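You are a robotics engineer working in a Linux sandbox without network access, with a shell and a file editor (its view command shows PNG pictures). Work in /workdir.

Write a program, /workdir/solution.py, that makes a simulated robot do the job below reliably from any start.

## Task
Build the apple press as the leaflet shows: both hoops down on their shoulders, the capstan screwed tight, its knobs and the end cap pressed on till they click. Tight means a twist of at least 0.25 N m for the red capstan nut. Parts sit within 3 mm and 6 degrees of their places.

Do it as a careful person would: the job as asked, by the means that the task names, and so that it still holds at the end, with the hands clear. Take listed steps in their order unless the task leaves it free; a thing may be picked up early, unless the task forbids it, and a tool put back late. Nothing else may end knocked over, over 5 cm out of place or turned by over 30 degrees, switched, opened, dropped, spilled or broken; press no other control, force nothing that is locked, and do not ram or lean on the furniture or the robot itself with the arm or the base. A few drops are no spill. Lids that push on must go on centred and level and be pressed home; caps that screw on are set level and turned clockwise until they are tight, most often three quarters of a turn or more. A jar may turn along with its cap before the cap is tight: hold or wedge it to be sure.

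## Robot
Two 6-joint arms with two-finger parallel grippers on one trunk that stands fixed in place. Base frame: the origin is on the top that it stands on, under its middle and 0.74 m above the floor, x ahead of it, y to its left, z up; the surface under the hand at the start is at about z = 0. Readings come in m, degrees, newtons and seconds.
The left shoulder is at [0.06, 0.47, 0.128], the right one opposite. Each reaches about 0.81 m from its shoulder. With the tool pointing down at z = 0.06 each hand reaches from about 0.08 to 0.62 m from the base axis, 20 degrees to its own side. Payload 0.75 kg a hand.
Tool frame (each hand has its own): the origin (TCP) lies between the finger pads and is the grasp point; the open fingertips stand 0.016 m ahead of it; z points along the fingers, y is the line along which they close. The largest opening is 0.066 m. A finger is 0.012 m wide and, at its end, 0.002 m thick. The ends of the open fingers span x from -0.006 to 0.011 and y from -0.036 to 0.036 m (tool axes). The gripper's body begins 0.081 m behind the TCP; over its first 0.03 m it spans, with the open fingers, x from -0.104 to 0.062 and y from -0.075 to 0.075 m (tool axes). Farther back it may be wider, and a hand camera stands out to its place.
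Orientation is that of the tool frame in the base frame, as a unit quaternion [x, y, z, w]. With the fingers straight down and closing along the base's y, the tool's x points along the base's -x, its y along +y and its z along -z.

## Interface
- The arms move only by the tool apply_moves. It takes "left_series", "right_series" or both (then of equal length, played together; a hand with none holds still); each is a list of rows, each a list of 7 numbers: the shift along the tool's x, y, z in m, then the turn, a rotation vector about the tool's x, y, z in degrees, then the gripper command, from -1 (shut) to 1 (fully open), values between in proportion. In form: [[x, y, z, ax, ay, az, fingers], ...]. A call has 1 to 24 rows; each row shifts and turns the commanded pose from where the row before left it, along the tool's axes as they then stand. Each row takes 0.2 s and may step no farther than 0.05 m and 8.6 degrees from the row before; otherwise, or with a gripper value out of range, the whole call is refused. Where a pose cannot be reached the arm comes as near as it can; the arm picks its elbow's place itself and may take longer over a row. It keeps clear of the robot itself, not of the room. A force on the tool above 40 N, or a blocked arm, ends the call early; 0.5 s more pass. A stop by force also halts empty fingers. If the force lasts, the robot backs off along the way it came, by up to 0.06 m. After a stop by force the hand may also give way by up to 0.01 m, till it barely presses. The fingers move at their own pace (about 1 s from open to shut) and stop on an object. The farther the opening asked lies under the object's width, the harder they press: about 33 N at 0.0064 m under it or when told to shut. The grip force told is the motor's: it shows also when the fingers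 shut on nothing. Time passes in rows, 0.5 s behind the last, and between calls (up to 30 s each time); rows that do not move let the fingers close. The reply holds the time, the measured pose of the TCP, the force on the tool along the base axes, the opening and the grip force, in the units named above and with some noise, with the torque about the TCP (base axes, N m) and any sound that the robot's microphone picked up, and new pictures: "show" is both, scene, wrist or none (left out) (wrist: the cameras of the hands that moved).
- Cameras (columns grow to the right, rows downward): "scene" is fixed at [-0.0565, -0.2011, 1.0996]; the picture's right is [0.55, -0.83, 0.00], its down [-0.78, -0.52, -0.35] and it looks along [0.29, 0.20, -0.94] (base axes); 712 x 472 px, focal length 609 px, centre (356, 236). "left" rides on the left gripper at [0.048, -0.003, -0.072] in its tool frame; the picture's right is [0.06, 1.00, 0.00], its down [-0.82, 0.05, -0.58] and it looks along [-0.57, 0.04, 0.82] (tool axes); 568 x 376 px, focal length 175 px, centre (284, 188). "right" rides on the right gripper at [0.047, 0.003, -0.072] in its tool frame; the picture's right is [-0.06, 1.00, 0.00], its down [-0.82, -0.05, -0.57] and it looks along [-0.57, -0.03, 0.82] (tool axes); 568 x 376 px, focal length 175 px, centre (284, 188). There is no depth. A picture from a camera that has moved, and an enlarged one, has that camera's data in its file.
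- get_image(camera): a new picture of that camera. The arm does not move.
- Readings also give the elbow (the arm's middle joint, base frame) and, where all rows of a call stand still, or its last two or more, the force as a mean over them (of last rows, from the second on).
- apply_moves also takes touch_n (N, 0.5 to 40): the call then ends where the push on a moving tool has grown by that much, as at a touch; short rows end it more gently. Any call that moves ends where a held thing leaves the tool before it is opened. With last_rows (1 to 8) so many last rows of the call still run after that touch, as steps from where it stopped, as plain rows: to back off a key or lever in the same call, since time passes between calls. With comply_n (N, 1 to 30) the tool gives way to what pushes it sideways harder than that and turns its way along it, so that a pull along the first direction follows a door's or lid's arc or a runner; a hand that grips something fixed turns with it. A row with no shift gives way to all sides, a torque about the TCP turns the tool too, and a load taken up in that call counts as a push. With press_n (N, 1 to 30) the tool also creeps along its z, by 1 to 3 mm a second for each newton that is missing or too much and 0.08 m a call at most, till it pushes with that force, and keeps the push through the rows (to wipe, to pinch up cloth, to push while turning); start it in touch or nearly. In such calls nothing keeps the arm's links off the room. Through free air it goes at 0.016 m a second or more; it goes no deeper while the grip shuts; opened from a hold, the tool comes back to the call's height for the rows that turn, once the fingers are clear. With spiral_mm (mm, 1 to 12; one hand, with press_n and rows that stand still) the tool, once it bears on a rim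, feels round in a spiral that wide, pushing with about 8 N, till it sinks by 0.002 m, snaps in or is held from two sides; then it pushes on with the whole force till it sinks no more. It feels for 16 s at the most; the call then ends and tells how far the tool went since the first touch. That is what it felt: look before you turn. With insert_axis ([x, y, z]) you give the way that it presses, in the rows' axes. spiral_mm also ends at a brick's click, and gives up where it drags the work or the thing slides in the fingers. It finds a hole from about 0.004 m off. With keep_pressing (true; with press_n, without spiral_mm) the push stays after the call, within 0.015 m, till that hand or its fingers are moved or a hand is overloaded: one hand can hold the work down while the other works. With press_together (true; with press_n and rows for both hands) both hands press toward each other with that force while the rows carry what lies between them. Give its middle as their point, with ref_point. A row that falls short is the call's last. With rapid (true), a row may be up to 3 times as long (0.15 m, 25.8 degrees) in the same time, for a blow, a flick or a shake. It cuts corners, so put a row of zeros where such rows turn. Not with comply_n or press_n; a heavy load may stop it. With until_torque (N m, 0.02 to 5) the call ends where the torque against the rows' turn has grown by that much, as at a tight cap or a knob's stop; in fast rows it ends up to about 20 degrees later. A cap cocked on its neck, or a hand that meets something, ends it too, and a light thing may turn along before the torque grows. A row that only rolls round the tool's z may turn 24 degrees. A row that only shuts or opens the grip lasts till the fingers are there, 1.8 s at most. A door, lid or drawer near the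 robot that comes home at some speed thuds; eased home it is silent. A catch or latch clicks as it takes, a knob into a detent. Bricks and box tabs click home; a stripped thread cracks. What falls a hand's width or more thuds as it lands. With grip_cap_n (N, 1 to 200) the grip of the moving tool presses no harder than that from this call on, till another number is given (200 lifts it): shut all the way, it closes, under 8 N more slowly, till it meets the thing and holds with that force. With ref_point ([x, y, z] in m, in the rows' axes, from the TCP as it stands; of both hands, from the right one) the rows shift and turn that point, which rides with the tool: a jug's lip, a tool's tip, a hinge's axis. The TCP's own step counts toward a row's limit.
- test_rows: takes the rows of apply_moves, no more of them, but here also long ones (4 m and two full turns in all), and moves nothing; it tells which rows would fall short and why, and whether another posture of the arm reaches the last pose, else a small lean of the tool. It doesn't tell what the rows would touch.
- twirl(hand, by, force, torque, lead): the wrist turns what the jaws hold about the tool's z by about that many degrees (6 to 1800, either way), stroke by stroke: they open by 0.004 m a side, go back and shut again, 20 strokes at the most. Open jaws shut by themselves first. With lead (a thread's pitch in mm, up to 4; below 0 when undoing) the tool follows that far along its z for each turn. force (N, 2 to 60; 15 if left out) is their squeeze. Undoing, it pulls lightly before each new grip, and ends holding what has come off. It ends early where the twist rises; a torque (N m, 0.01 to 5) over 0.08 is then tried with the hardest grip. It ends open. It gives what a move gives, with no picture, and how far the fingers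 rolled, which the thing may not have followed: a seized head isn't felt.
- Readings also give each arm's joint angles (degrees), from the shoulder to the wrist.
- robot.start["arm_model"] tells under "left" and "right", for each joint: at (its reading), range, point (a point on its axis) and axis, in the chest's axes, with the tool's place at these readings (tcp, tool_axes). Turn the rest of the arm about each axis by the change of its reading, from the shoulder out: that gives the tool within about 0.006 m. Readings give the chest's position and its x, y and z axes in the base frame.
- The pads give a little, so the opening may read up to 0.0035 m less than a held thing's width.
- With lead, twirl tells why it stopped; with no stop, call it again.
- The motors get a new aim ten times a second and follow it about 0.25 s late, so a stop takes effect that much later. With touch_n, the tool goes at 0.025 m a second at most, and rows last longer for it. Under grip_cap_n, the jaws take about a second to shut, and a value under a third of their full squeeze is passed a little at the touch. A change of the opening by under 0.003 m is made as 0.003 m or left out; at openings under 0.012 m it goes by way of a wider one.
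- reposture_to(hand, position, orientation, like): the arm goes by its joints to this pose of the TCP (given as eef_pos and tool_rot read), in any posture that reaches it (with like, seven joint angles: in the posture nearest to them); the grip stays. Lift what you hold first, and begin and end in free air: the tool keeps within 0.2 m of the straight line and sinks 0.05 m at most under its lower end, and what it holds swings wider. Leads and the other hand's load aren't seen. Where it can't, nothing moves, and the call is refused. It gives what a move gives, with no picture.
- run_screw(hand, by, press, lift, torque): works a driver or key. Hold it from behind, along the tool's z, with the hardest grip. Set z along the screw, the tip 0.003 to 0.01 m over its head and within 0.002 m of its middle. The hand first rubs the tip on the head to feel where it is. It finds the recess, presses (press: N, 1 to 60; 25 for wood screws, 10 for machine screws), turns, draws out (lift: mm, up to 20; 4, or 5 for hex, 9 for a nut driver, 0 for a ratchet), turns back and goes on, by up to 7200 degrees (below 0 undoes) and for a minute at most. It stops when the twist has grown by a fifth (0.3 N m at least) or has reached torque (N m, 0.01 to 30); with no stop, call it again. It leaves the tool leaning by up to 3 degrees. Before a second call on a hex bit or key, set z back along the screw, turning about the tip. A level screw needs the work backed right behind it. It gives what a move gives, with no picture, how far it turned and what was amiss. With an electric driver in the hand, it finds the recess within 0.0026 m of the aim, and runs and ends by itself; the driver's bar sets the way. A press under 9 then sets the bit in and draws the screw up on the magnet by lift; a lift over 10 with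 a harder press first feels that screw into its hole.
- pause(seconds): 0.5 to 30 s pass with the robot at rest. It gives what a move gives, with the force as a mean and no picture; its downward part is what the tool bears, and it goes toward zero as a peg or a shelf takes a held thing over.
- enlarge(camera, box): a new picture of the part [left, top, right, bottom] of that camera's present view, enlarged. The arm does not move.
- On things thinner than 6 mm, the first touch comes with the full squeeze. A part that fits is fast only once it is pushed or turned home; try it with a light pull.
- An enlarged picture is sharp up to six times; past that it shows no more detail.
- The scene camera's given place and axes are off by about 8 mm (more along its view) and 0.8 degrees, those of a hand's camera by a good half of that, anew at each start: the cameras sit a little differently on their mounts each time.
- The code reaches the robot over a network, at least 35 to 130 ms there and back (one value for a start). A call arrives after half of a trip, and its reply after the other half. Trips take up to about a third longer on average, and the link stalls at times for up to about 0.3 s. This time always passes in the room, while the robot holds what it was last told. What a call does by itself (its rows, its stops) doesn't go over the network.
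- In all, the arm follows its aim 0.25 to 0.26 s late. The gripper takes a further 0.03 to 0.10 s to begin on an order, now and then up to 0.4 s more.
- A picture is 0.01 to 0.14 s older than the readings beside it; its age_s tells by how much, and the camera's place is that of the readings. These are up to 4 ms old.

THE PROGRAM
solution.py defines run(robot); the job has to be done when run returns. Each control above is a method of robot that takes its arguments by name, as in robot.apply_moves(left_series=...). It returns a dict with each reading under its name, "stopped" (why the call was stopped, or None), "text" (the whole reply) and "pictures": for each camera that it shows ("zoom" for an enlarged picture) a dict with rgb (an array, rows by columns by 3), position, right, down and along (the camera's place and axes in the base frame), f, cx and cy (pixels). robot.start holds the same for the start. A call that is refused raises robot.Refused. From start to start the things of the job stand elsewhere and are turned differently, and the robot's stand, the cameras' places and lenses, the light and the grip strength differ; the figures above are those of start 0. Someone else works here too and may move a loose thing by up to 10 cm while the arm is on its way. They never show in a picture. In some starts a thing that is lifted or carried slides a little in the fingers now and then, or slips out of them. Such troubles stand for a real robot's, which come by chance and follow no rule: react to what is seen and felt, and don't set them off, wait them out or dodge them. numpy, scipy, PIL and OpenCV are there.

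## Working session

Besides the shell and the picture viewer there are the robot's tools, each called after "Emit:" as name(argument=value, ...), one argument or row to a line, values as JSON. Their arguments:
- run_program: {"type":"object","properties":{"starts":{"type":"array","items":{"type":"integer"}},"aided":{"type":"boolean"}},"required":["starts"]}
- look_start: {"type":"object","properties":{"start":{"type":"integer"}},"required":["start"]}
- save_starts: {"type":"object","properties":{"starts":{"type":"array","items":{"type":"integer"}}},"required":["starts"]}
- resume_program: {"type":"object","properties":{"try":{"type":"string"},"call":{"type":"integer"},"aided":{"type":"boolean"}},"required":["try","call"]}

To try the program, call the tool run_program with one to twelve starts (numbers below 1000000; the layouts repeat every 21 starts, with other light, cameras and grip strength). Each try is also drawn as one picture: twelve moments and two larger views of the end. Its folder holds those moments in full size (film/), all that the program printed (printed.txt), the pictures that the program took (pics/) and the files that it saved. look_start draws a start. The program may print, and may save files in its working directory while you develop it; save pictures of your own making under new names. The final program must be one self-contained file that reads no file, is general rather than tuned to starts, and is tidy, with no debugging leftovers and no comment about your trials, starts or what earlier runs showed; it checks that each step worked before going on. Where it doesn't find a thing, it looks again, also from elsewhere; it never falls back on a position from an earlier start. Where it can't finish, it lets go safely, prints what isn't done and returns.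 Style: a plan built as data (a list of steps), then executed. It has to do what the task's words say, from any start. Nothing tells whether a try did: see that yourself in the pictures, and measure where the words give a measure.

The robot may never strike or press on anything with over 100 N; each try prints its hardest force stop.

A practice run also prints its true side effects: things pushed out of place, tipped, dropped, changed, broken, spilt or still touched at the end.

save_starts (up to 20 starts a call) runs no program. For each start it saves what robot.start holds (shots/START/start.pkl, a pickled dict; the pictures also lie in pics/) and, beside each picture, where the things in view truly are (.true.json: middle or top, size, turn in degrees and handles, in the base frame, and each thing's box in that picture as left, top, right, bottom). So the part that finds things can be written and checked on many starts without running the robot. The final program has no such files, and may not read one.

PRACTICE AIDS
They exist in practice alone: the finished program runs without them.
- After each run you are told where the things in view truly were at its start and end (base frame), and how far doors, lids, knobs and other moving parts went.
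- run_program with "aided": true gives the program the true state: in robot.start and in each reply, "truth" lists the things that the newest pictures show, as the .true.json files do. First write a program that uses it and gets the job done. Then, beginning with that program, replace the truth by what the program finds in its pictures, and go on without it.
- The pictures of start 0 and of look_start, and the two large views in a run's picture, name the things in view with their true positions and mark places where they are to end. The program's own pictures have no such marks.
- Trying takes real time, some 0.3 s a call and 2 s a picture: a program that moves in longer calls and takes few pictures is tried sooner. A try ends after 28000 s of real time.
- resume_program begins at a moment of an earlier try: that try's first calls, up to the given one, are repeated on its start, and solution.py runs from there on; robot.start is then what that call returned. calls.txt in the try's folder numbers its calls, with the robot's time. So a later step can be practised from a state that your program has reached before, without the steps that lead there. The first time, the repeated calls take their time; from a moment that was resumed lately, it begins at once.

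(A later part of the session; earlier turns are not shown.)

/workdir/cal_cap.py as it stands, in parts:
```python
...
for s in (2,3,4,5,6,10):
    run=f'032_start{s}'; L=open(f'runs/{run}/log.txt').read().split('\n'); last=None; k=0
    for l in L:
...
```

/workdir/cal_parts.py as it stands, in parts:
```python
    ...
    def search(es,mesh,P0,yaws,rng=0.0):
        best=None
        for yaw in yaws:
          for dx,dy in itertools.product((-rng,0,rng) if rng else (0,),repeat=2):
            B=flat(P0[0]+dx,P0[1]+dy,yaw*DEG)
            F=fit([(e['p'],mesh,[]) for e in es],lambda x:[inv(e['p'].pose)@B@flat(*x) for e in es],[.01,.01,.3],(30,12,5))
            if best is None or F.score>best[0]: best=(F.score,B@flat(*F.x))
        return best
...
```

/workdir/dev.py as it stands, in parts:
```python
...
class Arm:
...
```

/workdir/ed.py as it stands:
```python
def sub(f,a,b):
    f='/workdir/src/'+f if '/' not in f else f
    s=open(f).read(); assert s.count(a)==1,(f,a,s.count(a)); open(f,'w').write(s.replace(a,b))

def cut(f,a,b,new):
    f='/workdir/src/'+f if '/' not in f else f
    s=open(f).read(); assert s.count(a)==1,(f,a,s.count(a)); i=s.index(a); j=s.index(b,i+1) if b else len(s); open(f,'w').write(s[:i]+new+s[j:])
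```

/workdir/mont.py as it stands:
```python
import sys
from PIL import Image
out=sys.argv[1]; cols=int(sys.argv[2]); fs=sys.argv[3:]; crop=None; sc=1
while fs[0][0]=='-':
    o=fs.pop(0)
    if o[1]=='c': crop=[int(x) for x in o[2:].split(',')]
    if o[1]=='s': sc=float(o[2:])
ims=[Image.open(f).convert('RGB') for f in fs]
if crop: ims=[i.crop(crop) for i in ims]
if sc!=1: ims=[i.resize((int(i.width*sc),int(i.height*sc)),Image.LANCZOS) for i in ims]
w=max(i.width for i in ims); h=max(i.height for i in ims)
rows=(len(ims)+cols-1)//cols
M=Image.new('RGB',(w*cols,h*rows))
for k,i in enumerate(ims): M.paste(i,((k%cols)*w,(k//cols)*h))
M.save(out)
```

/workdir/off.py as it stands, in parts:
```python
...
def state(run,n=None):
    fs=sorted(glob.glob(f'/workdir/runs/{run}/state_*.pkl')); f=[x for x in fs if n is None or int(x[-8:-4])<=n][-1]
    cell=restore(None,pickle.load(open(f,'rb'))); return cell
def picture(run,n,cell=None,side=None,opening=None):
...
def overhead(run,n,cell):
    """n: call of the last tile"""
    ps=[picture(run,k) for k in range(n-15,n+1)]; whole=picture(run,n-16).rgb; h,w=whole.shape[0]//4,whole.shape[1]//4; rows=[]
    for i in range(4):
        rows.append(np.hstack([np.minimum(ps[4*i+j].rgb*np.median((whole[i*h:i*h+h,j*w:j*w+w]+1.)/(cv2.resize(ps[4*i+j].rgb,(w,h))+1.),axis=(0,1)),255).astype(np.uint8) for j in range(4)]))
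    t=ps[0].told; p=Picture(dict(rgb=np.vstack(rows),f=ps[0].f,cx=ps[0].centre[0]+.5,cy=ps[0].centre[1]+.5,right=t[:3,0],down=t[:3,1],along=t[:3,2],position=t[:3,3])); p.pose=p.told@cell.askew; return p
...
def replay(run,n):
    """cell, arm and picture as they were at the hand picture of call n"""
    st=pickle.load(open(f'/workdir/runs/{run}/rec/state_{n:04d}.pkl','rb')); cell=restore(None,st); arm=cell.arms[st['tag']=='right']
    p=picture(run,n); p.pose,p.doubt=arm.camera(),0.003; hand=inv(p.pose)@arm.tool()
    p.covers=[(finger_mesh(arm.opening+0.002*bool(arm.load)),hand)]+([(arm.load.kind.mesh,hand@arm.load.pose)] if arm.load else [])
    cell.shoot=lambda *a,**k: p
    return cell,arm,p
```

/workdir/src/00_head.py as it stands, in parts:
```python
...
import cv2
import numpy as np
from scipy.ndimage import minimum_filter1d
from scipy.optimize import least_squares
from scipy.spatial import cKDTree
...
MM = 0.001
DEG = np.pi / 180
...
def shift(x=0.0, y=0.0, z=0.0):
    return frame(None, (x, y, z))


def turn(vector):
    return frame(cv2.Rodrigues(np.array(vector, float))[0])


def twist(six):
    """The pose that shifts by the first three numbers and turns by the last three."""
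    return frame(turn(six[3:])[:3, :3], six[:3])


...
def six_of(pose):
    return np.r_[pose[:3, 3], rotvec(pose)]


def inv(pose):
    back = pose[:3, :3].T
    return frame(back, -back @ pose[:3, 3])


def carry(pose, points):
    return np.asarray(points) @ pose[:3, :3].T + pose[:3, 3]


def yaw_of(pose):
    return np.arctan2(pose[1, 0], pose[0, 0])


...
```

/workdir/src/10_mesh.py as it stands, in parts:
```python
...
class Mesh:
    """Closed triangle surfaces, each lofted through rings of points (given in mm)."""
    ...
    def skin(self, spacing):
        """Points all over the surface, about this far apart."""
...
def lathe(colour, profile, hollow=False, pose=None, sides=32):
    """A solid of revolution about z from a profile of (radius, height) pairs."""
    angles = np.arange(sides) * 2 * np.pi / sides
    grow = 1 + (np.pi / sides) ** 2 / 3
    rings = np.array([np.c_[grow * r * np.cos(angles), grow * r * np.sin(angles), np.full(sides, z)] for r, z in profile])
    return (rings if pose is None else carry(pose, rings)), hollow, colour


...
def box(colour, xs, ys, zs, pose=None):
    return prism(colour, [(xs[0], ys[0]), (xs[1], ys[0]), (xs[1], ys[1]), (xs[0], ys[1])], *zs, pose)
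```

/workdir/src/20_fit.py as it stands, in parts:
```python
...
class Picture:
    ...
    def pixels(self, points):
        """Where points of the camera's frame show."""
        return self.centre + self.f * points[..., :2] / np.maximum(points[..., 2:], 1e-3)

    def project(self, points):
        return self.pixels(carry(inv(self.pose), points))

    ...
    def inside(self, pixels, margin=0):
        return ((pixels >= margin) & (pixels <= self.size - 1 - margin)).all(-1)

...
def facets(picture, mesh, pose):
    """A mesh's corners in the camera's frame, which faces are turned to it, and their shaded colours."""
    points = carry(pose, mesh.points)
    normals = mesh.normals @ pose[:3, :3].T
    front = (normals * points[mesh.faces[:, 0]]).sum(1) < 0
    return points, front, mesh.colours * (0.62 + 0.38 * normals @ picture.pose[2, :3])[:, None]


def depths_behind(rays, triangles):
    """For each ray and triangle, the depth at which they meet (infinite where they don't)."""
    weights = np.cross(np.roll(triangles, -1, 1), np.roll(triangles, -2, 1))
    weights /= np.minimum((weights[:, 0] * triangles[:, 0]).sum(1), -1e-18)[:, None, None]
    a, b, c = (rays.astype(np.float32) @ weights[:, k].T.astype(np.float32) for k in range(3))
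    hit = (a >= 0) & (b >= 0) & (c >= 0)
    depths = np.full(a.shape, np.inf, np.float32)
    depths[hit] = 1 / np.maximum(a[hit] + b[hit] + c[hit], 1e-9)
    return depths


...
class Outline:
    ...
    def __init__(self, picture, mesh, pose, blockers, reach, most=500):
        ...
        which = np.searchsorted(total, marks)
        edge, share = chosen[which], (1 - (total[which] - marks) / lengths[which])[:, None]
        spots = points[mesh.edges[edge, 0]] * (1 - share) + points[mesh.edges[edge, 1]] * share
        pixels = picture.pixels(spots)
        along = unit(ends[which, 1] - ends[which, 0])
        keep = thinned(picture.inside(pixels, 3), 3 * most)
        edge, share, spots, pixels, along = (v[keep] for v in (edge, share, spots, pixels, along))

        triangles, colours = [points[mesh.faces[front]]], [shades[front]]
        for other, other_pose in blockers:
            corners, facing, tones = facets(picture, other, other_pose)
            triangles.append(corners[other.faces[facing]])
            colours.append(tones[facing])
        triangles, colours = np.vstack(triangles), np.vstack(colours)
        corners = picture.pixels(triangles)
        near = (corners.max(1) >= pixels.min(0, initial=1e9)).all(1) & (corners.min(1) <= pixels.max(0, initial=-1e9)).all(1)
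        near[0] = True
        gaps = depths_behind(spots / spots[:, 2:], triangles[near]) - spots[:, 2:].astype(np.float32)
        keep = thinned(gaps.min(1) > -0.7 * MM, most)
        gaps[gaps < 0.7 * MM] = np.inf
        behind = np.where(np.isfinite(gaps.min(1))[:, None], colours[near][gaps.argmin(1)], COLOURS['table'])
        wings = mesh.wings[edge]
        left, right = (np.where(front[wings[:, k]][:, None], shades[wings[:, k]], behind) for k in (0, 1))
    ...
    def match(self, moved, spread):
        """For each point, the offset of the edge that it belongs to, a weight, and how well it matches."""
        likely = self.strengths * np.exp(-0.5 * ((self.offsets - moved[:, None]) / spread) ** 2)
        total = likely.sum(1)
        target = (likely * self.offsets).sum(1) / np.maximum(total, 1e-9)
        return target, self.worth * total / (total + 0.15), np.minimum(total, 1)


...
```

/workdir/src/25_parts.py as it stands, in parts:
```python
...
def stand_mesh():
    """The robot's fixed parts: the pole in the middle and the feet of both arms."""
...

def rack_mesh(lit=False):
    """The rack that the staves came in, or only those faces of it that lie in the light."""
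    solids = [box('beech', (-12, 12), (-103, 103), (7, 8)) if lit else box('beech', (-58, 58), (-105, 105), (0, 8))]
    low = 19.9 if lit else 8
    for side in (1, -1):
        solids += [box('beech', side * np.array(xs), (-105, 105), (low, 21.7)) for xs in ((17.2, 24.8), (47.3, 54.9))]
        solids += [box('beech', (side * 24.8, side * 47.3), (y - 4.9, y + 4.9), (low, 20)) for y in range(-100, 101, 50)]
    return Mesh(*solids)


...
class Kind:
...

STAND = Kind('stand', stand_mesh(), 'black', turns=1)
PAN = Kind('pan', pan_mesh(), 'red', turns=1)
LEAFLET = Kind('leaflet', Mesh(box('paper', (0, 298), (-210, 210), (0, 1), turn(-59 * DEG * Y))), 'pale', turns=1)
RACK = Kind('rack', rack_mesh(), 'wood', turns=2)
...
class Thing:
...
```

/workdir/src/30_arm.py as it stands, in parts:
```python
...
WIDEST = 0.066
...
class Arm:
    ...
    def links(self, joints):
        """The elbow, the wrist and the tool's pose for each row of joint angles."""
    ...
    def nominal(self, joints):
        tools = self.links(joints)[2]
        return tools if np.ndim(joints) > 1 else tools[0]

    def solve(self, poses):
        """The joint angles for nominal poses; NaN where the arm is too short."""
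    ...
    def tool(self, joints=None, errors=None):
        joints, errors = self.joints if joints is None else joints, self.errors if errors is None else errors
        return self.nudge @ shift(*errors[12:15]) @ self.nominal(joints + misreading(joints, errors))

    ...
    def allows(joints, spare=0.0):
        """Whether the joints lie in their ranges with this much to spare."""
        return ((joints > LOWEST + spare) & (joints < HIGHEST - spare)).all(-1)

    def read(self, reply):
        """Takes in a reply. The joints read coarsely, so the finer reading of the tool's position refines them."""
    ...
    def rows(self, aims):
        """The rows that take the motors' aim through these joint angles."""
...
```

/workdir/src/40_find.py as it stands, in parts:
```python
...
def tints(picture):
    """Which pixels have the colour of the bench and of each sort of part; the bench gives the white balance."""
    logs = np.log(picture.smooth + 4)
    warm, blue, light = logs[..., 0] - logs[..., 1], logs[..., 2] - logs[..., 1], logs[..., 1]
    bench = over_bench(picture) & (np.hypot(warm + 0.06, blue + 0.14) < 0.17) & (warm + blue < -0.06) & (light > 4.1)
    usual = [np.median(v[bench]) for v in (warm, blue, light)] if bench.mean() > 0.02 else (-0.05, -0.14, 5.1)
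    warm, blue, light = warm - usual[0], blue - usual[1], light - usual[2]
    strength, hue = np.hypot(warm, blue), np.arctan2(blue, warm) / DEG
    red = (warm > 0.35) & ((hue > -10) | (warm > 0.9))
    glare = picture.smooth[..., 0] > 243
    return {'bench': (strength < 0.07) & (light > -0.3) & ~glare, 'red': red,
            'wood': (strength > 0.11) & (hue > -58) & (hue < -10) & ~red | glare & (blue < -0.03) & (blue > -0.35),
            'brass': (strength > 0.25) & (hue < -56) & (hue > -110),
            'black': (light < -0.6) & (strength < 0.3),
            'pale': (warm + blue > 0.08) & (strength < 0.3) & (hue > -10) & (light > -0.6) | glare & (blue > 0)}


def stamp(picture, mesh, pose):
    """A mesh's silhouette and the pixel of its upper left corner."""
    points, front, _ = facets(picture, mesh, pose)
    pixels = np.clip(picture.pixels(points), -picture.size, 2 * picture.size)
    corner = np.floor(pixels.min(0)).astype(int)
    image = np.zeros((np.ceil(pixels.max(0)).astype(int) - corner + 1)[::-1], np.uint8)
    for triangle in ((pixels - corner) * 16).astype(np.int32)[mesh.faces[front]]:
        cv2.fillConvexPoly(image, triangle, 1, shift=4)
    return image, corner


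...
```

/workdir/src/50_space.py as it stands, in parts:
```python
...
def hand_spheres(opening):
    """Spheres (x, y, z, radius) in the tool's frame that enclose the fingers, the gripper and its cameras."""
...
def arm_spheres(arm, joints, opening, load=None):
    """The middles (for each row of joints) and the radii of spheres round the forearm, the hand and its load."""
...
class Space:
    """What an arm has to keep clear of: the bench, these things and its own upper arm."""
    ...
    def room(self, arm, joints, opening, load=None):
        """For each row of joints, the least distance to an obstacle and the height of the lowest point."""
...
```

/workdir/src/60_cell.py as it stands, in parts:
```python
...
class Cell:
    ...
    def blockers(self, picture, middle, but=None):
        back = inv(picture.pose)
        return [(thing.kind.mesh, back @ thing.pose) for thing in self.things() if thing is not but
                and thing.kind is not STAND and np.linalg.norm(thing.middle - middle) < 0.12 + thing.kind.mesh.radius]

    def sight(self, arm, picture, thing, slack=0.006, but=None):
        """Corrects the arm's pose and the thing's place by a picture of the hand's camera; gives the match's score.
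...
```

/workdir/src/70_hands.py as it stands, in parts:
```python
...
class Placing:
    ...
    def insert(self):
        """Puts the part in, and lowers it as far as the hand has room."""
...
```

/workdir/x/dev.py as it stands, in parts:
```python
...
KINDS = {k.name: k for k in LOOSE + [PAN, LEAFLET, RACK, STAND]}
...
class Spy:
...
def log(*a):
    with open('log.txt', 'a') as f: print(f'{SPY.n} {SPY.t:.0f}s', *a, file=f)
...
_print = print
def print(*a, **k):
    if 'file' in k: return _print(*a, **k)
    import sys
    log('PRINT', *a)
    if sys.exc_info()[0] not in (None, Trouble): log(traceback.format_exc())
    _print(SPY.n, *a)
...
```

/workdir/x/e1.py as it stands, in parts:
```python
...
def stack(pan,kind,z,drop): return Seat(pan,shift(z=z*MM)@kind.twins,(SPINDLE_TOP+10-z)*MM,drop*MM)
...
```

```bash
cd /workdir && cat > t10.py <<'EOF'
from off import *
def show(run,n):
    cell=state(run,n); 
    for l in open(f'runs/{run}/kp.txt'):
        v=np.array(l.split(),float)
        if v[0]<=n: last=v
    arm=cell.arms[int(last[1])%2]; arm.joints=last[2:8]
    m,r=arm_spheres(arm,arm.joints,arm.opening); m=m[0]
    pts=STAND.skin; d,i=cKDTree(pts).query(m); k=np.argsort(d-r)[:3]
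    sp=hand_spheres(round(arm.opening,3))
    print(run,n,arm.side,'tool',arm.tool()[:3,3]*1000,'nominal',arm.nominal(arm.joints)[:3,3]*1000,'x',arm.tool()[:3,0],'z',arm.tool()[:3,2],'q',arm.joints/DEG)
    for j in k: print('   gap',round((d-r)[j]*1000,1),'sphere',sp[j]*1000 if j<len(sp) else 'forearm','at',m[j]*1000,'stand pt',pts[i[j]]*1000)
show('033_start15',645); show('033_start11',861); show('033_start13',114)
EOF
python3 t10.py; p(){ awk -v a=$2 -v b=$3 '$1>=a && $1<=b' runs/033_start$1/log.txt | cut -c1-${4:-250}; echo; }; p 11 324 330; p 11 358 361; p 13 75 108 | grep -E 'TAKE|review'; python3 mont.py /tmp/m1.png 2 runs/033_start11/dbg/0326_sight.jpg runs/033_start13/dbg/0107_review.jpg
```

```text
033_start15 645 left tool [80.1  76.67 39.73] nominal [79.39 80.46 37.75] x [ 0.69 -0.41  0.6 ] z [ 0.51 -0.31 -0.8 ] q [104.07  12.73 121.23 -50.5   47.35 -70.1 ]
   gap 22.6 sphere [ -2.37  36.99 -61.3   14.56] at [27.97 64.99 87.46] stand pt [17.39 30.12 80.  ]
   gap 23.8 sphere [ 10.22  36.99 -61.3   14.56] at [36.61 59.78 94.99] stand pt [17.39 30.12 80.  ]
   gap 24.3 sphere [ -1.49  34.78 -49.3   13.32] at [35.86 62.8  78.37] stand pt [17.39 30.12 80.  ]
033_start11 861 left tool [44.29 87.48 39.48] nominal [35.53 81.91 39.33] x [ 0.66 -0.45  0.6 ] z [ 0.49 -0.34 -0.8 ] q [110.47  12.19 121.56 -50.27  47.15 -66.2 ]
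   gap 20.6 sphere [-2.72 19.66  6.7   2.15] at [34.74 70.19 32.49] stand pt [28.64 49.61 25.  ]
   gap 20.7 sphere [ 0.87 19.66  6.7   2.15] at [37.11 68.58 34.64] stand pt [28.64 49.61 25.  ]
   gap 21.0 sphere [-2.06 18.58 10.7   1.36] at [37.76 69.44 29.68] stand pt [28.64 49.61 25.  ]
033_start13 114 left tool [  31.84 -123.3    25.11] nominal [  24.8  -120.95   33.26] x [ 0.59  0.63 -0.51] z [-0.34 -0.37 -0.86] q [ 86.11  40.    72.51  29.9   48.95 -66.2 ]
   gap 18.0 sphere [  15.  -42. -101.   22.] at [ 44.67 -47.54 104.4 ] stand pt [ 23.75 -23.75  80.  ]
   gap 19.9 sphere [ 12.56 -41.1  -73.3   14.56] at [ 34.38 -60.02  81.76] stand pt [ 17.39 -30.12  80.  ]
   gap 22.0 sphere [ 22. -36. -52.  16.] at [ 36.36 -65.51  58.64] stand pt [ 28.64 -49.61  25.  ]
324 509s   apply l n=19  p=[ 41.3 335.7 141.2] F=[1.3 0.3 0.8] T=[ 0.08 -0.05 -0.01] o=24.8 
324 509s     miss [-1.87  0.55 -1.37] q [ 0.75  0.64 -0.01  0.08  0.13  0.75] at [103. -37. 139.  -3.  85. 158.]
325 509s review: lost [] new [] moved [3.] missing []
326 509s sight stave 0.50 tool moved [ 0.09 -0.03 -1.56] [ 0.35 -0.08 -0.  ] thing [-0.13  0.05] 0.1
327 510s   apply l n=5  p=[ 41.6 335.8 122.3] F=[ 0.6  0.9 -2.3] T=[-0.06  0.05 -0.03] o=24.8 
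327 510s     miss [ 0.13 -0.55  1.18] q [-0.16 -0.16 -0.17  0.03  0.1  -0.3 ] at [103. -35. 142.  -3.  81. 159.]
328 513s   apply l n=9 {'touch_n': 20} p=[ 45.2 337.2  96.7] F=[ 0.2 -2.  -0.9] T=[ 0.03 -0.06 -0.08] o=24.8 
328 513s     miss [-0.57  1.45 -0.09] q [ 0.21 -0.15  0.12  0.12  0.23  0.17] at [102. -34. 147.  -4.  75. 158.]
329 514s   apply l n=1  p=[ 44.8 337.3  96.7] F=[ 0.12 -0.99  0.  ] T=[-0.05 -0.03  0.  ] o=9.6 
330 515s   apply l n=8  p=[ 44.3 338.  131.9] F=[ 0.8  1.3 -2.6] T=[-0.05 -0.02  0.07] o=0.0 stopped in row 6 (left hand): the held thing left the tool; the commanded pose is now the measured one
330 515s PRINT stave 8: the stave slipped out of the fingers
330 515s ===== clearing

358 532s   apply l n=5  p=[ 42.3 336.  124.5] F=[-0.3 -0.8 -0.5] T=[-0.03 -0.07  0.04] o=25.1 
358 532s     miss [ 0.68  0.82 -0.93] q [-0.23 -0.06  0.23  0.01 -0.07  0.01] at [103. -36. 142.  -4.  81. 156.]
359 535s   apply l n=9 {'touch_n': 20} p=[ 47.  339.7  96.4] F=[-1.2  0.7 -0.7] T=[ 0.05 -0.04  0.07] o=25.1 
359 535s     miss [-0.83  0.29  0.25] q [ 0.32 -0.12  0.01  0.06  0.07  0.23] at [102. -35. 147.  -4.  75. 155.]
360 536s   apply l n=1  p=[ 46.6 339.6  96.3] F=[-0.11 -0.72 -0.06] T=[-0.09 -0.04  0.03] o=9.6 
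361 538s   apply l n=8  p=[ 47.3 340.8 132.7] F=[ 1.   1.1 -0.6] T=[ 0.08  0.04 -0.08] o=0.0 stopped in row 6 (left hand): the held thing left the tool; the commanded pose is now the measured one
361 538s PRINT stave 8: the stave slipped out of the fingers
361 538s ===== clearing

100 112s review: lost [] new [('end cap', 0.95, [163.0, 11.0, 8.0]), ('stave', 0.85, [125.0, 156.0, 49.0]), ('black hoop', 0.85, [115.0, -239.0, 9.0]), ('stave', 0.85, [395.0, 486.0, 49.0]), ('block', 0.84, [458.0, 211.0, 14.0]), ('press plate', 0.83
100 112s TAKE left drain plate [119.79 -91.69  -0.  ][  -0.     -0.   -118.23] tool z [-0.24 -0.44 -0.87] w 0.0256
104 135s review: lost [('drain plate', [120.0, -92.0, 9.0])] new [('drain plate', 0.6, [20.0, -124.0, 9.0])] moved [] missing []
104 135s TAKE left drain plate [  20.5  -123.83   -0.  ][  -0.     -0.   -134.06] tool z [-0.35 -0.36 -0.87] w 0.0256
107 145s review: lost [] new [] moved [2.] missing []
```

View /tmp/m1.png

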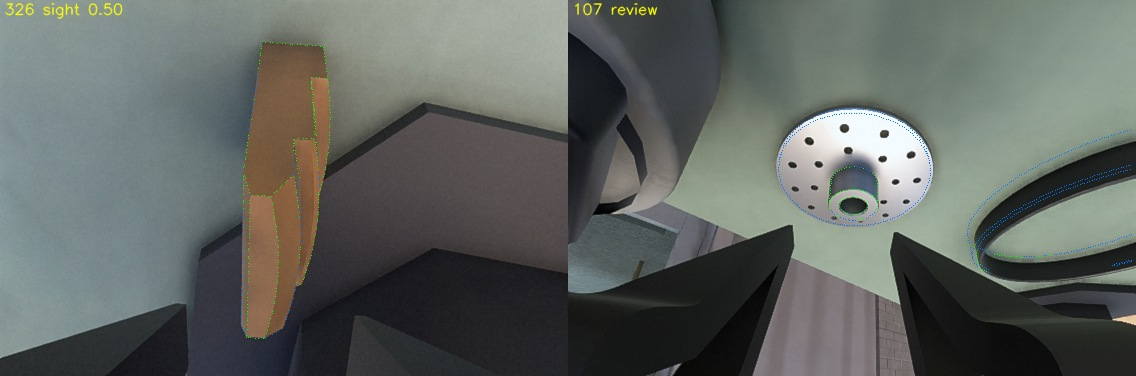

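```bash
cd /workdir && cat build.py && cat > x/e40.py <<'EOF'


def run(robot):
    rng = np.random.default_rng(1); out = []
    arms = [Arm(robot, 'left'), Arm(robot, 'right')]
    space = Space([Thing(STAND, np.eye(4))], floor=-1)
    global SPY; Spy(robot)
    while len(out) < 700:
        arm = arms[rng.integers(2)]
        if rng.random() < 0.8:
            r, b = rng.uniform(0.05, 0.17), rng.uniform(-110, 110) * DEG; p = np.array([r * np.cos(b), r * np.sin(b), 0])
        else:
            r, b = rng.uniform(0.11, 0.22), rng.uniform(-150, 150) * DEG; p = arm.shoulder * [1, 1, 0] + np.array([r * np.cos(b), r * np.sin(b), 0])
        p[2] = rng.choice([0.012, 0.025, 0.085, 0.13])
        pose = shift(*p) @ turn(rng.uniform(0, 6.283) * Z) @ turn((np.pi - rng.uniform(-60, 60) * DEG) * Y)
        opening = rng.choice([0.02, 0.035, 0.045, 0.062])
        q = arm.solve(pose)
        if not arm.allows(q, 3 * DEG): continue
        gap = space.room(arm, q[None], opening)[0][0]
        if not 0.0 < gap < 0.0399: continue
        qs = arm.solve(np.array([shift(z=0.12) @ pose @ shift(z=-0.03), pose @ shift(z=-0.03), pose]))
        if not arm.allows(qs).all(): continue
        path = np.vstack([np.linspace(arm.joints, qs[0], 9), qs[1:]]); poses = arm.nominal(path); rows = []
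        for a, b in zip(poses, poses[1:]):
            s = six_of(inv(a) @ b); rows.append([*s[:3], *(s[3:] / DEG), 2 * opening / WIDEST - 1])
        try:
            text = robot.test_rows(**{arm.side + '_series': rows})['text']
        except robot.Refused as e:
            text = 'REFUSED ' + str(e)
        out.append((arm.side, q, opening, gap, text))
    pickle.dump(out, open('probe.pkl', 'wb'))
    for o in out[:6]: _print(o[3], o[4][:300])
EOF
python3 build.py x/dev.py x/e40.py; python3 - <<'EOF'
import sys; sys.path.insert(0,'/workdir')
from off import *
cell=state('033_start5'); p=overhead('033_start5',642,cell); c=p.project(np.array([0,0,.05])).astype(int); print(c,p.size)
cv2.imwrite('/tmp/m1.png',p.rgb[c[1]-330:c[1]+200,c[0]-400:c[0]+300,::-1])
EOF
```

```text
import sys,glob,base64
# python3 build.py [NN] [extra.py ...] [state.pkl] : src modules (+ extras) -> solution.py
A=sys.argv[1:]; upto=[a for a in A if a.isdigit()]
mods=[f for f in sorted(glob.glob('/workdir/src/[0-9]*.py')) if not upto or int(f.split('/')[-1][:2])<=int(upto[0])]
s=''.join(open(f).read() for f in mods+[a for a in A if a.endswith('.py')])
for a in A:
    if a.endswith('.pkl'): s+='\nSTATE=%r\n'%base64.b64encode(open(a,'rb').read())
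open('/workdir/solution.py','w').write(s); compile(s,'solution.py','exec')
[1404 1499] [2848 1888]
```

Emit:
run_program(
  starts=[0],
  aided=true,
)

```text
start 0: the program ran to its end; ended at 102 s after 700 calls; force stops 0; side effects: none; picture: runs/034_start0/film.png
truly, at the start (base frame, m): red press pan middle [0.336, -0.022, 0.086], turned -89.0 degrees; oak stave middle [0.291, 0.377, 0.049], turned -13.0 degrees; oak stave middle [0.496, 0.286, 0.049], turned 32.0 degrees; oak stave middle [0.088, 0.23, 0.049], turned -15.0 degrees; oak stave middle [0.067, 0.296, 0.049], turned -106.0 degrees; oak stave middle [0.506, 0.059, 0.049], turned -46.0 degrees; oak stave middle [0.443, 0.221, 0.049], turned 20.0 degrees; oak stave middle [0.437, 0.367, 0.049], turned -173.0 degrees; oak stave middle [0.089, 0.177, 0.049], turned 21.0 degrees; steel drain plate middle [0.392, -0.188, 0.009], turned -73.0 degrees; black hoop middle [0.193, -0.344, 0.009], turned -8.0 degrees; silver hoop middle [0.601, 0.279, 0.007], turned 1.0 degrees; wooden press plate middle [0.164, 0.034, 0.014], turned -90.0 degrees; round beech block middle [0.399, 0.153, 0.014], turned -130.0 degrees; round beech block middle [0.52, 0.153, 0.014], turned 174.0 degrees; brass thrust washer middle [0.316, -0.403, 0.005], turned -103.0 degrees
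truly, at the end (base frame, m): red press pan middle [0.336, -0.022, 0.086], turned -89.0 degrees; oak stave middle [0.291, 0.377, 0.049], turned -13.0 degrees; oak stave middle [0.496, 0.286, 0.049], turned 32.0 degrees; oak stave middle [0.088, 0.23, 0.049], turned -15.0 degrees; oak stave middle [0.067, 0.296, 0.049], turned -106.0 degrees; oak stave middle [0.506, 0.059, 0.049], turned -46.0 degrees; oak stave middle [0.443, 0.221, 0.049], turned 20.0 degrees; oak stave middle [0.437, 0.367, 0.049], turned -173.0 degrees; oak stave middle [0.089, 0.177, 0.049], turned 21.0 degrees; steel drain plate middle [0.392, -0.188, 0.009], turned -73.0 degrees; black hoop middle [0.193, -0.344, 0.009], turned -8.0 degrees; silver hoop middle [0.601, 0.279, 0.007], turned 1.0 degrees; wooden press plate middle [0.164, 0.034, 0.014], turned -90.0 degrees; round beech block middle [0.399, 0.153, 0.014], turned -130.0 degrees; round beech block middle [0.52, 0.153, 0.014], turned 174.0 degrees; brass thrust washer middle [0.316, -0.403, 0.005], turned -103.0 degrees
0.006683292812778567 left hand would fall short: row 10 (row 10: the arm would meet the robot's body; short by 0.025 m and 0.0 degrees; no clear posture reaches the last pose from here)
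0.016546299986976466 right hand would fall short: row 6, 7, 8, 9, 10 (row 6: the arm would meet the robot's body; short by 0.017 m and 11.0 degrees; another posture of the arm reaches the last pose)
0.012354560698577884 every row is in reach
0.010349964257267528 left hand would fall short: row 10 (row 10: the arm would meet the robot's body; short by 0.01 m and 0.0 degrees; no clear posture reaches the last pose from here; it does with the tool turned by [-7.0, 11.0, -7.0] degrees about the base axes)
0.02728364766522471 every row is in reach
0.036094987603679386 every row is in reach
```

View /tmp/m1.png

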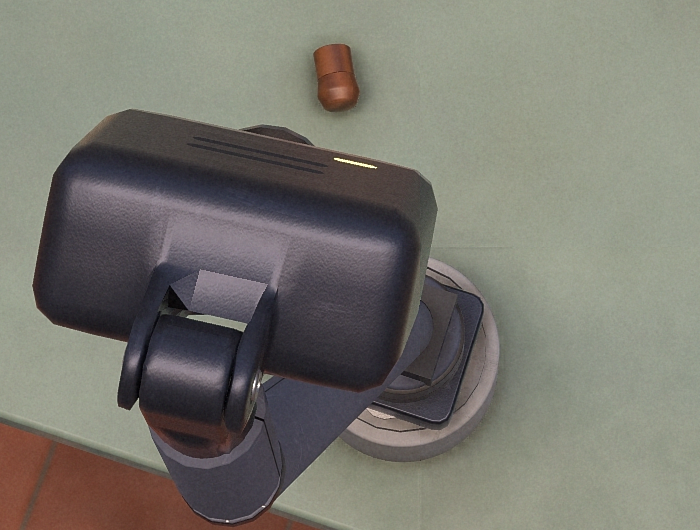

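```bash
cd /workdir && cat > t11.py <<'EOF'
from off import *
import re
D=pickle.load(open('runs/034_start0/probe.pkl','rb')); cell=state('033_start0'); R=[]
for a in cell.arms: a.errors=np.zeros(27); a.nudge=np.eye(4)
for side,q,o,gap,t in D:
    arm=cell.arms[side=='right']
    if 'REFUSED' in t: continue
    short=False
    if 'short' in t:
        rows=[int(x) for x in re.search(r'short: row ([\d, ]+)',t).group(1).split(',')]
        if 'another posture' in t or "robot's body" not in t or rows[-1]!=10 and rows[0]<9: continue
        short=rows[-1]==10
    m,r=arm_spheres(arm,q,o); R.append((m[0],r,short,gap,np.hypot(*arm.nominal(q)[:2,3])<.175,t))
for mid in (1,0):
    S=[x for x in R if x[4]==mid]; print('mid',mid,len(S))
    for lo in np.arange(0,40,4): 
        s=[x[2] for x in S if lo<=x[3]*1000<lo+4]; print(lo,len(s),sum(s),end=' | ')
    print()
S=[x for x in R if x[4]]; y=np.array([x[2] for x in S])
M=np.array([x[0] for x in S])*1000; r=S[0][1]*1000
def cyl(P,R,H): 
    a=np.hypot(P[...,0],P[...,1])-R; b=P[...,2]-H
    return np.hypot(np.maximum(a,0),np.maximum(b,0))+np.minimum(np.maximum(a,b),0)
def pole(P,x0,R,lean):
    d=np.array([-np.sin(lean*DEG),0,np.cos(lean*DEG)]); o=P-[x0,0,60]; t=np.clip(o@d,0,700); return np.linalg.norm(o-t[...,None]*d,axis=-1)-R
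def gap(p): return (np.minimum(np.minimum(cyl(M,p[0],p[1]),cyl(M,p[2],p[3])),pole(M,*p[4:7]))-r).min(1)
from scipy.optimize import differential_evolution
def loss(p): g=gap(p); return np.logaddexp(0,np.where(y,g,-g)/2).sum()
res=differential_evolution(loss,[(40,100),(10,100),(20,90),(40,200),(-20,20),(20,70),(0,25)],seed=0,maxiter=60,popsize=10,polish=True); print(res.x,res.fun)
g=gap(res.x); print('short',np.sort(g[y])[-15:]); print('ok',np.sort(g[~y])[:15])
EOF
python3 t11.py
```

```text
mid 1 480
0 53 36 | 4 47 17 | 8 56 13 | 12 49 5 | 16 38 2 | 20 50 3 | 24 49 1 | 28 47 0 | 32 46 0 | 36 45 0 | 
mid 0 183
0 28 22 | 4 35 18 | 8 19 10 | 12 15 7 | 16 13 6 | 20 19 5 | 24 24 8 | 28 9 2 | 32 9 2 | 36 12 3 | 
[59.59 47.67 38.87 85.67 -5.17 33.08 15.49] 119.9707601003486
short [ 2.53  2.72  4.12  4.22  5.01  5.39  6.58  7.11  7.51  7.65  8.31  8.63  9.99 11.83 14.4 ]
ok [-7.25 -5.41 -4.79 -4.31 -3.7  -3.6  -3.18 -3.02 -2.41 -2.38 -2.22 -2.2  -1.93 -1.82 -1.41]
```

```bash
cd /workdir && cat > t12.py <<'EOF'
exec(open('t11.py').read().split('for mid in')[0].replace("R.append((m[0],r,short,gap,","R.append((m[0],r,short,gap,").replace(",t))",",t,arm,q))"))
S=[x for x in R if not x[4]]; y=np.array([x[2] for x in S]); r=S[0][1][:-7]*1000
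M=np.array([(x[0][:-7]-x[6].shoulder*[1,1,0])*[1,-x[6].sign,1] for x in S])*1000
E=np.array([(x[6].links(x[7])[0][0]-x[6].shoulder)*[1,-x[6].sign,1] for x in S])*1000
def cyl(P,R,H): 
    a=np.hypot(P[...,0],P[...,1])-R; b=P[...,2]-H
    return np.hypot(np.maximum(a,0),np.maximum(b,0))+np.minimum(np.maximum(a,b),0)
def upper(R):
    o=M-[0,0,128]; t=np.clip((o*E[:,None]).sum(2)/(E**2).sum(1)[:,None],0,1); return np.linalg.norm(o-t[...,None]*E[:,None],axis=2)-R
def boxd(x0,w,h):
    d=np.stack([x0-M[...,0],M[...,0],np.abs(M[...,1])-w,M[...,2]-h],-1); return np.linalg.norm(np.maximum(d,0),axis=-1)+np.minimum(d.max(-1),0)
def parts(p): return np.stack([cyl(M,p[0],p[1]),cyl(M,p[2],p[3]),upper(p[4]),boxd(*p[5:8])])-r
def gap(p): return parts(p).min(0).min(1)
from scipy.optimize import differential_evolution
def loss(p): g=gap(p); return np.logaddexp(0,np.where(y,g,-g)/3).sum()
res=differential_evolution(loss,[(80,150),(10,100),(40,120),(60,220),(20,100),(-230,-100),(30,120),(30,130)],seed=0,maxiter=80,popsize=10); print(res.x,res.fun)
g=gap(res.x); print('short',np.sort(g[y])[-15:]); print('ok',np.sort(g[~y])[:15])
for i in np.argsort(-g*y)[:8]: print(round(g[i]),S[i][7]/DEG,S[i][5][20:120])
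EOF
python3 t12.py
```

```text
[ 115.62  100.     40.88   89.65   41.09 -182.3    74.63   76.58] 44.92582104171683
short [-2.93 -2.46 -1.85 -1.64 -1.58 -0.73 -0.29 -0.16  2.8   4.16  4.17  7.42  7.66  9.06 10.39]
ok [-12.2  -11.69  -8.1   -5.56  -3.56  -3.3   -2.71  -1.86  -1.7   -1.47   0.66   2.03   2.83   3.09   3.13]
10 [-143.95  -27.81  150.04   27.95   70.65   57.2 ]  short: row 10 (row 10: the arm would meet the robot's body; short by 0.016 m and 0.0 degrees; no cl
9 [ -51.43    2.06  152.28   50.14   57.71 -151.56]  short: row 9, 10 (row 9: the arm would meet the robot's body; short by 0.012 m and 0.0 degrees; no 
8 [-117.04  -34.95  149.23    1.72   65.96  -98.91]  short: row 10 (row 10: the arm would meet the robot's body; short by 0.026 m and 0.0 degrees; no cl
7 [ 88.38   9.85 142.53  28.1   75.89  16.04] l short: row 10 (row 10: the arm would meet the robot's body; short by 0.014 m and 0.0 degrees; no c
4 [137.32  -2.51 149.69 -32.21  58.38 148.7 ]  short: row 10 (row 10: the arm would meet the robot's body; short by 0.018 m and 0.0 degrees; no cl
4 [-113.32  -36.06  150.79   13.53   66.41  -98.06] l short: row 10 (row 10: the arm would meet the robot's body; short by 0.028 m and 0.0 degrees; no c
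3 [-115.28  -29.99  146.95   -8.38   69.79  132.94]  short: row 10 (row 10: the arm would meet the robot's body; short by 0.025 m and 0.0 degrees; no cl
8 [-86.41 -10.25 148.71  -6.39  49.68 152.89] h
```

```bash
cd /workdir && p(){ awk -v a=$2 -v b=$3 '$1>=a && $1<=b' runs/033_start$1/log.txt | cut -c1-${4:-250}; echo; }; p 7 1180 1355 | grep -E 'TAKE|review|sight|gauge|PRINT|exam' | cut -c1-200 | tail -32;  ls runs/033_start7/dbg | grep -E '^12[789]'
```

```text
1242 1305s review: lost [] new [] moved [] missing ['washer']
1245 1312s review: lost [] new [] moved [] missing ['washer']
1248 1316s review: lost [] new [] moved [] missing ['washer']
1251 1320s review: lost [] new [] moved [] missing ['washer']
1254 1325s review: lost [] new [] moved [] missing ['washer']
1257 1329s review: lost [] new [] moved [] missing ['washer']
1260 1333s review: lost [] new [] moved [] missing ['washer']
1263 1337s review: lost [] new [] moved [] missing ['washer']
1266 1340s review: lost [] new [] moved [] missing ['washer']
1269 1345s review: lost [] new [] moved [] missing ['washer']
1272 1350s review: lost [] new [('washer', 0.59, [200.0, -238.0, 5.0])] moved [] missing []
1272 1350s TAKE right washer [ 199.7  -238.29    0.  ][  0.     0.   -30.24] tool z [ 0.15 -0.09 -0.98] w 0.0332
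1277 1363s review: lost [] new [] moved [] missing []
1278 1363s sight washer 0.51 tool moved [-1.19  1.75 -2.51] [ 0.49 -0.24 -0.  ] thing [ 1.71 -2.52] 0.0
1283 1371s gauge washer 0.50 [-0.62  0.1   0.72][-0.02 -1.12 -0.27]
1287 1380s gauge washer 0.71 [-0.1  -0.1  -0.09][-0.03  0.26  0.01]
1287 1380s sight pan 0.00 tool moved [0. 0. 0.] [0. 0. 0.] thing [0. 0.] 0.0
1287 1380s PRINT washer: the pan does not show where it was
1291 1387s gauge washer 0.61 [ 0.18 -0.05 -0.4 ][-0.94  1.49  0.13]
1317 1401s review: lost [] new [] moved [0. 4. 0. 0.] missing ['washer']
1320 1409s review: lost [('washer', [76.0, -103.0, 5.0])] new [] moved [4. 4.] missing ['washer']
1325 1419s review: lost [] new [] moved [2.] missing ['washer']
1328 1423s review: lost [] new [] moved [3.] missing ['washer']
1331 1428s review: lost [] new [] moved [] missing ['washer']
1334 1433s review: lost [] new [] moved [3. 2.] missing ['washer']
1337 1436s review: lost [] new [] moved [] missing ['washer']
1340 1440s review: lost [] new [] moved [] missing ['washer']
1343 1444s review: lost [] new [] moved [] missing ['washer']
1346 1447s review: lost [] new [] moved [] missing ['washer']
1349 1452s review: lost [] new [] moved [] missing ['washer']
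1352 1457s review: lost [] new [('washer', 0.79, [73.0, -96.0, 5.0])] moved [3.] missing []
1352 1457s PRINT washer: no washer was found that a hand can bring
1272_review.jpg
1277_review.jpg
1278_sight.jpg
1283_gauge.jpg
1287_gauge.jpg
1287_sight.jpg
1291_gauge.jpg
```

```bash
cd /workdir && python3 mont.py /tmp/m1.png 2 -s0.8 runs/033_start7/dbg/1287_sight.jpg runs/033_start7/dbg/1320_review.jpg runs/033_start7/dbg/1317_review.jpg runs/033_start7/dbg/0482_review.jpg; python3 - <<'EOF'
from off import *
for f in sorted(glob.glob('runs/033_start7/rec/*.pkl')):
    st=pickle.load(open(f,'rb')); p=st['cell']['pan']
    if p and st['n']>450:
        s=(p[2][:2,3]*1000).round().tolist(),round(yaw_of(p[2])/DEG)
        if s!=globals().get('last'): print(st['n'],s,end='; ')
        last=s
EOF
```

```text
457 ([366.0, -39.0], -2); 463 ([367.0, -39.0], -2); 1154 ([366.0, -45.0], -3); 1179 ([366.0, -45.0], -4); 1245 ([366.0, -45.0], -16); 1320 ([366.0, -45.0], -93); 1377 ([406.0, 0.0], -93); 
```

View /tmp/m1.png

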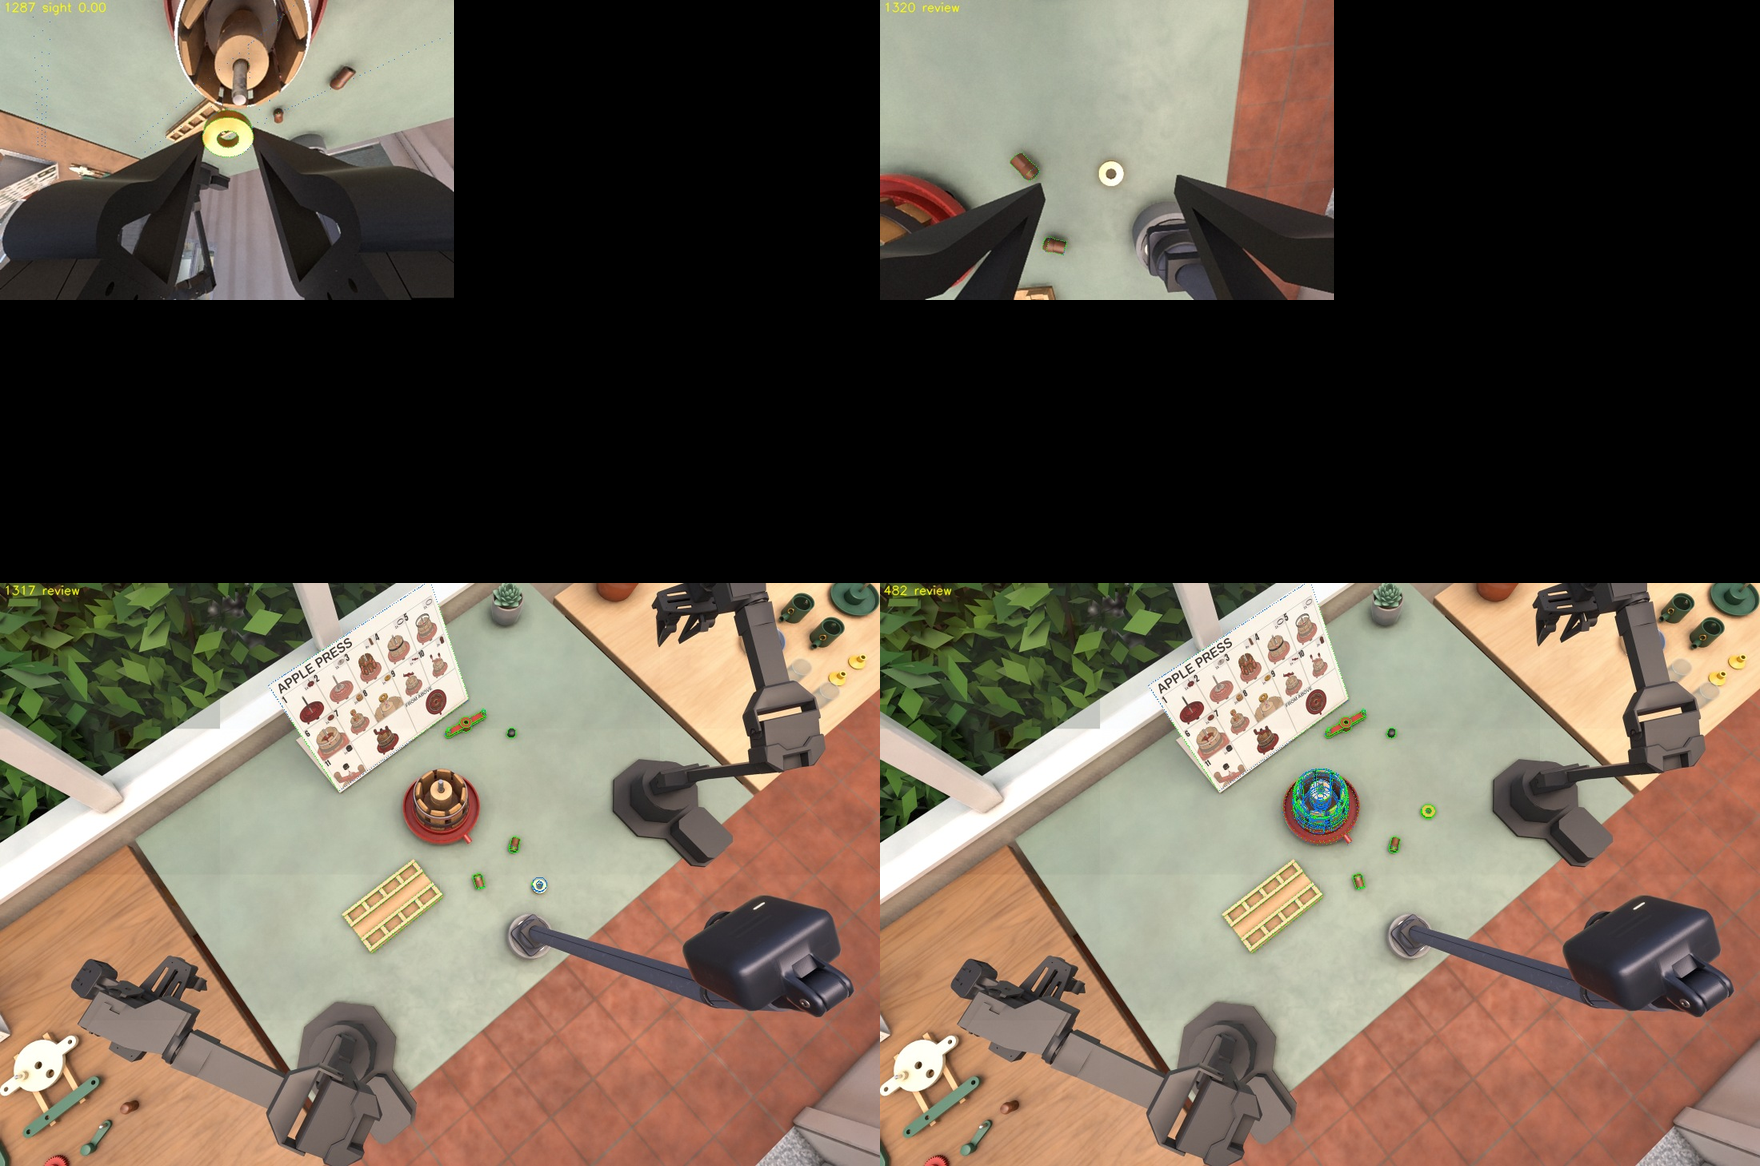

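```bash
cd /workdir && cp -r src old/src_033 && python3 - <<'EOF'
from ed import *
cut('00_head.py','def inv(pose):','def carry','')
sub('00_head.py','import numpy as np\n','import numpy as np\nfrom numpy.linalg import inv\n')
# room that the robot keeps round itself
sub('25_parts.py','''def rack_mesh(''','''def guard_mesh():
    """The room round those parts that the robot won't let a hand into."""
    solids = [lathe('steel', [(63, 0), (63, 51), (42, 52), (42, 89)], sides=16),
              lathe('steel', [(37, 0), (37, 680)], pose=shift(-5, 0, 60) @ turn(-16 * DEG * Y), sides=12)]
    for side in (1, -1):
        solids.append(lathe('black', [(112, 0), (112, 100), (72, 101), (72, 170)], pose=shift(60, 470 * side), sides=24))
        solids.append(box('black', (-125, 0), (side * 400, side * 540), (0, 75)))
    return Mesh(*solids)


def rack_mesh(''')
sub('25_parts.py','''STAND = Kind('stand', stand_mesh(), 'black', turns=1)
''','''STAND = Kind('stand', stand_mesh(), 'black', turns=1)
STAND.skin = guard_mesh().skin(8 * MM)
''')
sub('40_find.py',"""'brass': (strength > 0.25) & (hue < -56) & (hue > -110),""","""'brass': (strength > 0.25) & (hue < -56) & (hue > -110) | glare & (blue < 0.04),""")
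# shared front faces, colour check
cut('20_fit.py','''        triangles, colours = [points[mesh.faces[front]]], [shades[front]]''','''        corners = picture.pixels(triangles)''','''        triangles, colours = fronts(picture, [(mesh, pose), *blockers])
''')
sub('20_fit.py','''def depths_behind(''','''def fronts(picture, placed):
    """The triangles that these meshes, each with its pose, turn to the camera, and their colours."""
    triangles, colours = [], []
    for mesh, pose in placed:
        points, front, shades = facets(picture, mesh, pose)
        triangles.append(points[mesh.faces[front]])
        colours.append(shades[front])
    return np.vstack(triangles), np.vstack(colours)


def depths_behind(''')
sub('40_find.py','''def stamp(''','''def tinted(picture, thing, blockers):
    """What share of a thing's bare surface has its tint in the picture."""
    pose, kind = inv(picture.pose) @ thing.pose, thing.kind
    spots = carry(pose, kind.skin[::max(1, len(kind.skin) // 900)])
    spots = spots[picture.inside(picture.pixels(spots)) & (spots[:, 2] > 0.005)]
    depths = depths_behind(spots / spots[:, 2:], fronts(picture, [(kind.mesh, pose), *blockers])[0]).min(1)
    columns, rows = np.round(picture.pixels(spots[depths > spots[:, 2] - 0.7 * MM])).astype(int).T
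    return tints(picture)[kind.tint][rows, columns].sum() / (len(rows) + 1)


def stamp(''')
EOF
cat > t13.py <<'EOF'
from off import *
import re,sys
for run in sorted(glob.glob('runs/033_start*')):
    run=run[5:]; out=[]
    for l in open(f'runs/{run}/log.txt'):
        m=re.match(r'(\d+) \d+s examine (black hoop|silver hoop|end cap|drain plate|washer|press plate|knob) ([\d.]+) .* at \[(.*)\]\[(.*)\]',l)
        if not m: continue
        n=int(m[1]); cell,arm,p=replay(run,n); kind=KINDS[m[2]]
        part=next((t for t in cell.built[::-1] if t.kind is kind),None); cell.sight(arm,p,cell.pan,0.004,part)
        t=Thing(kind,cell.pan.pose@twist(np.r_[np.array(m[4].split(),float)*MM,np.array(m[5].split(),float)*DEG]))
        out.append(f'{m[2][:5]}{n} {m[3]} {tinted(p,t,p.covers+cell.blockers(p,t.middle,part)):.2f}')
    print(run,' | '.join(out),flush=True)
EOF
python3 t13.py
```

```text
033_start0 drain124 0.81 0.93 | black399 0.57 0.10 | silve426 0.62 0.14 | press451 0.72 0.56 | washe536 0.60 0.64 | knob746 0.79 0.68 | knob749 0.64 0.74 | knob783 0.71 0.59 | knob786 0.74 0.74 | end c821 0.64 0.62 | end c824 0.72 0.63
033_start1 drain161 0.73 0.82 | black419 0.58 0.23 | black422 0.53 0.16 | black447 0.52 0.15 | silve475 0.65 0.25 | press500 0.64 0.57 | washe586 0.56 0.62 | knob795 0.70 0.66 | knob802 0.47 0.77 | knob840 0.56 0.68 | knob846 0.74 0.70 | end c880 0.76 0.63 | end c883 0.73 0.58
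033_start11 drain132 0.73 0.82 | black473 0.58 0.14 | silve504 0.63 0.17 | press531 0.65 0.59 | washe618 0.72 0.72
033_start12 drain128 0.83 0.87 | black352 0.62 0.30 | black355 0.66 0.14 | silve379 0.68 0.23 | press404 0.76 0.61 | washe480 0.76 0.58 | knob671 0.67 0.59 | knob674 0.64 0.67 | knob707 0.69 0.83 | knob711 0.77 0.65 | end c742 0.80 0.55 | end c745 0.79 0.59
033_start13 drain167 0.77 0.80 | black433 0.58 0.00 | black455 0.58 0.00 | silve482 0.59 0.16 | press511 0.65 0.71 | washe593 0.72 0.39 | knob769 0.48 0.78 | knob772 0.79 0.84 | knob775 0.58 0.77 | knob817 0.56 0.66 | knob820 0.78 0.75 | end c849 0.78 0.62 | end c852 0.66 0.71
033_start14 drain125 0.78 0.84 | black369 0.60 0.16 | silve395 0.60 0.12 | press418 0.74 0.66 | washe496 0.71 0.73 | knob668 0.61 0.90 | knob672 0.53 0.77 | knob704 0.68 0.89 | knob707 0.69 0.69 | end c739 0.74 0.61 | end c742 0.87 0.47
033_start15 drain125 0.81 0.90 | black375 0.64 0.29 | silve400 0.64 0.21 | press427 0.69 0.60 | washe498 0.79 0.79
033_start3 drain132 0.82 0.93 | black389 0.61 0.16 | silve440 0.63 0.22 | press467 0.74 0.58 | washe549 0.73 0.80 | knob896 0.71 0.72 | knob899 0.61 0.81 | knob935 0.81 0.82 | knob940 0.74 0.72 | end c974 0.67 0.62 | end c977 0.74 0.60
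033_start5 drain125 0.26 0.00 | drain177 0.84 0.87 | black474 0.61 0.24 | silve505 0.68 0.23 | press528 0.64 0.68 | washe603 0.73 0.77
033_start7 drain129 0.82 0.91 | black350 0.63 0.22 | silve377 0.62 0.26 | press407 0.74 0.62
033_start8 drain127 0.75 0.80 | black379 0.54 0.17 | silve411 0.64 0.44 | press442 0.68 0.61 | washe519 0.72 0.58 | knob711 0.64 0.72 | knob714 0.53 0.75 | knob782 0.59 0.84 | knob786 0.77 0.73 | end c820 0.67 0.58 | end c823 0.77 0.58
033_start9 drain127 0.80 0.73 | black378 0.54 0.19 | silve409 0.56 0.12 | press438 0.64 0.68 | washe521 0.67 0.75 | knob710 0.72 0.69 | knob716 0.56 0.77 | knob770 0.54 0.70 | knob773 0.43 0.85 | end c808 0.83 0.60 | end c811 0.81 0.67
```

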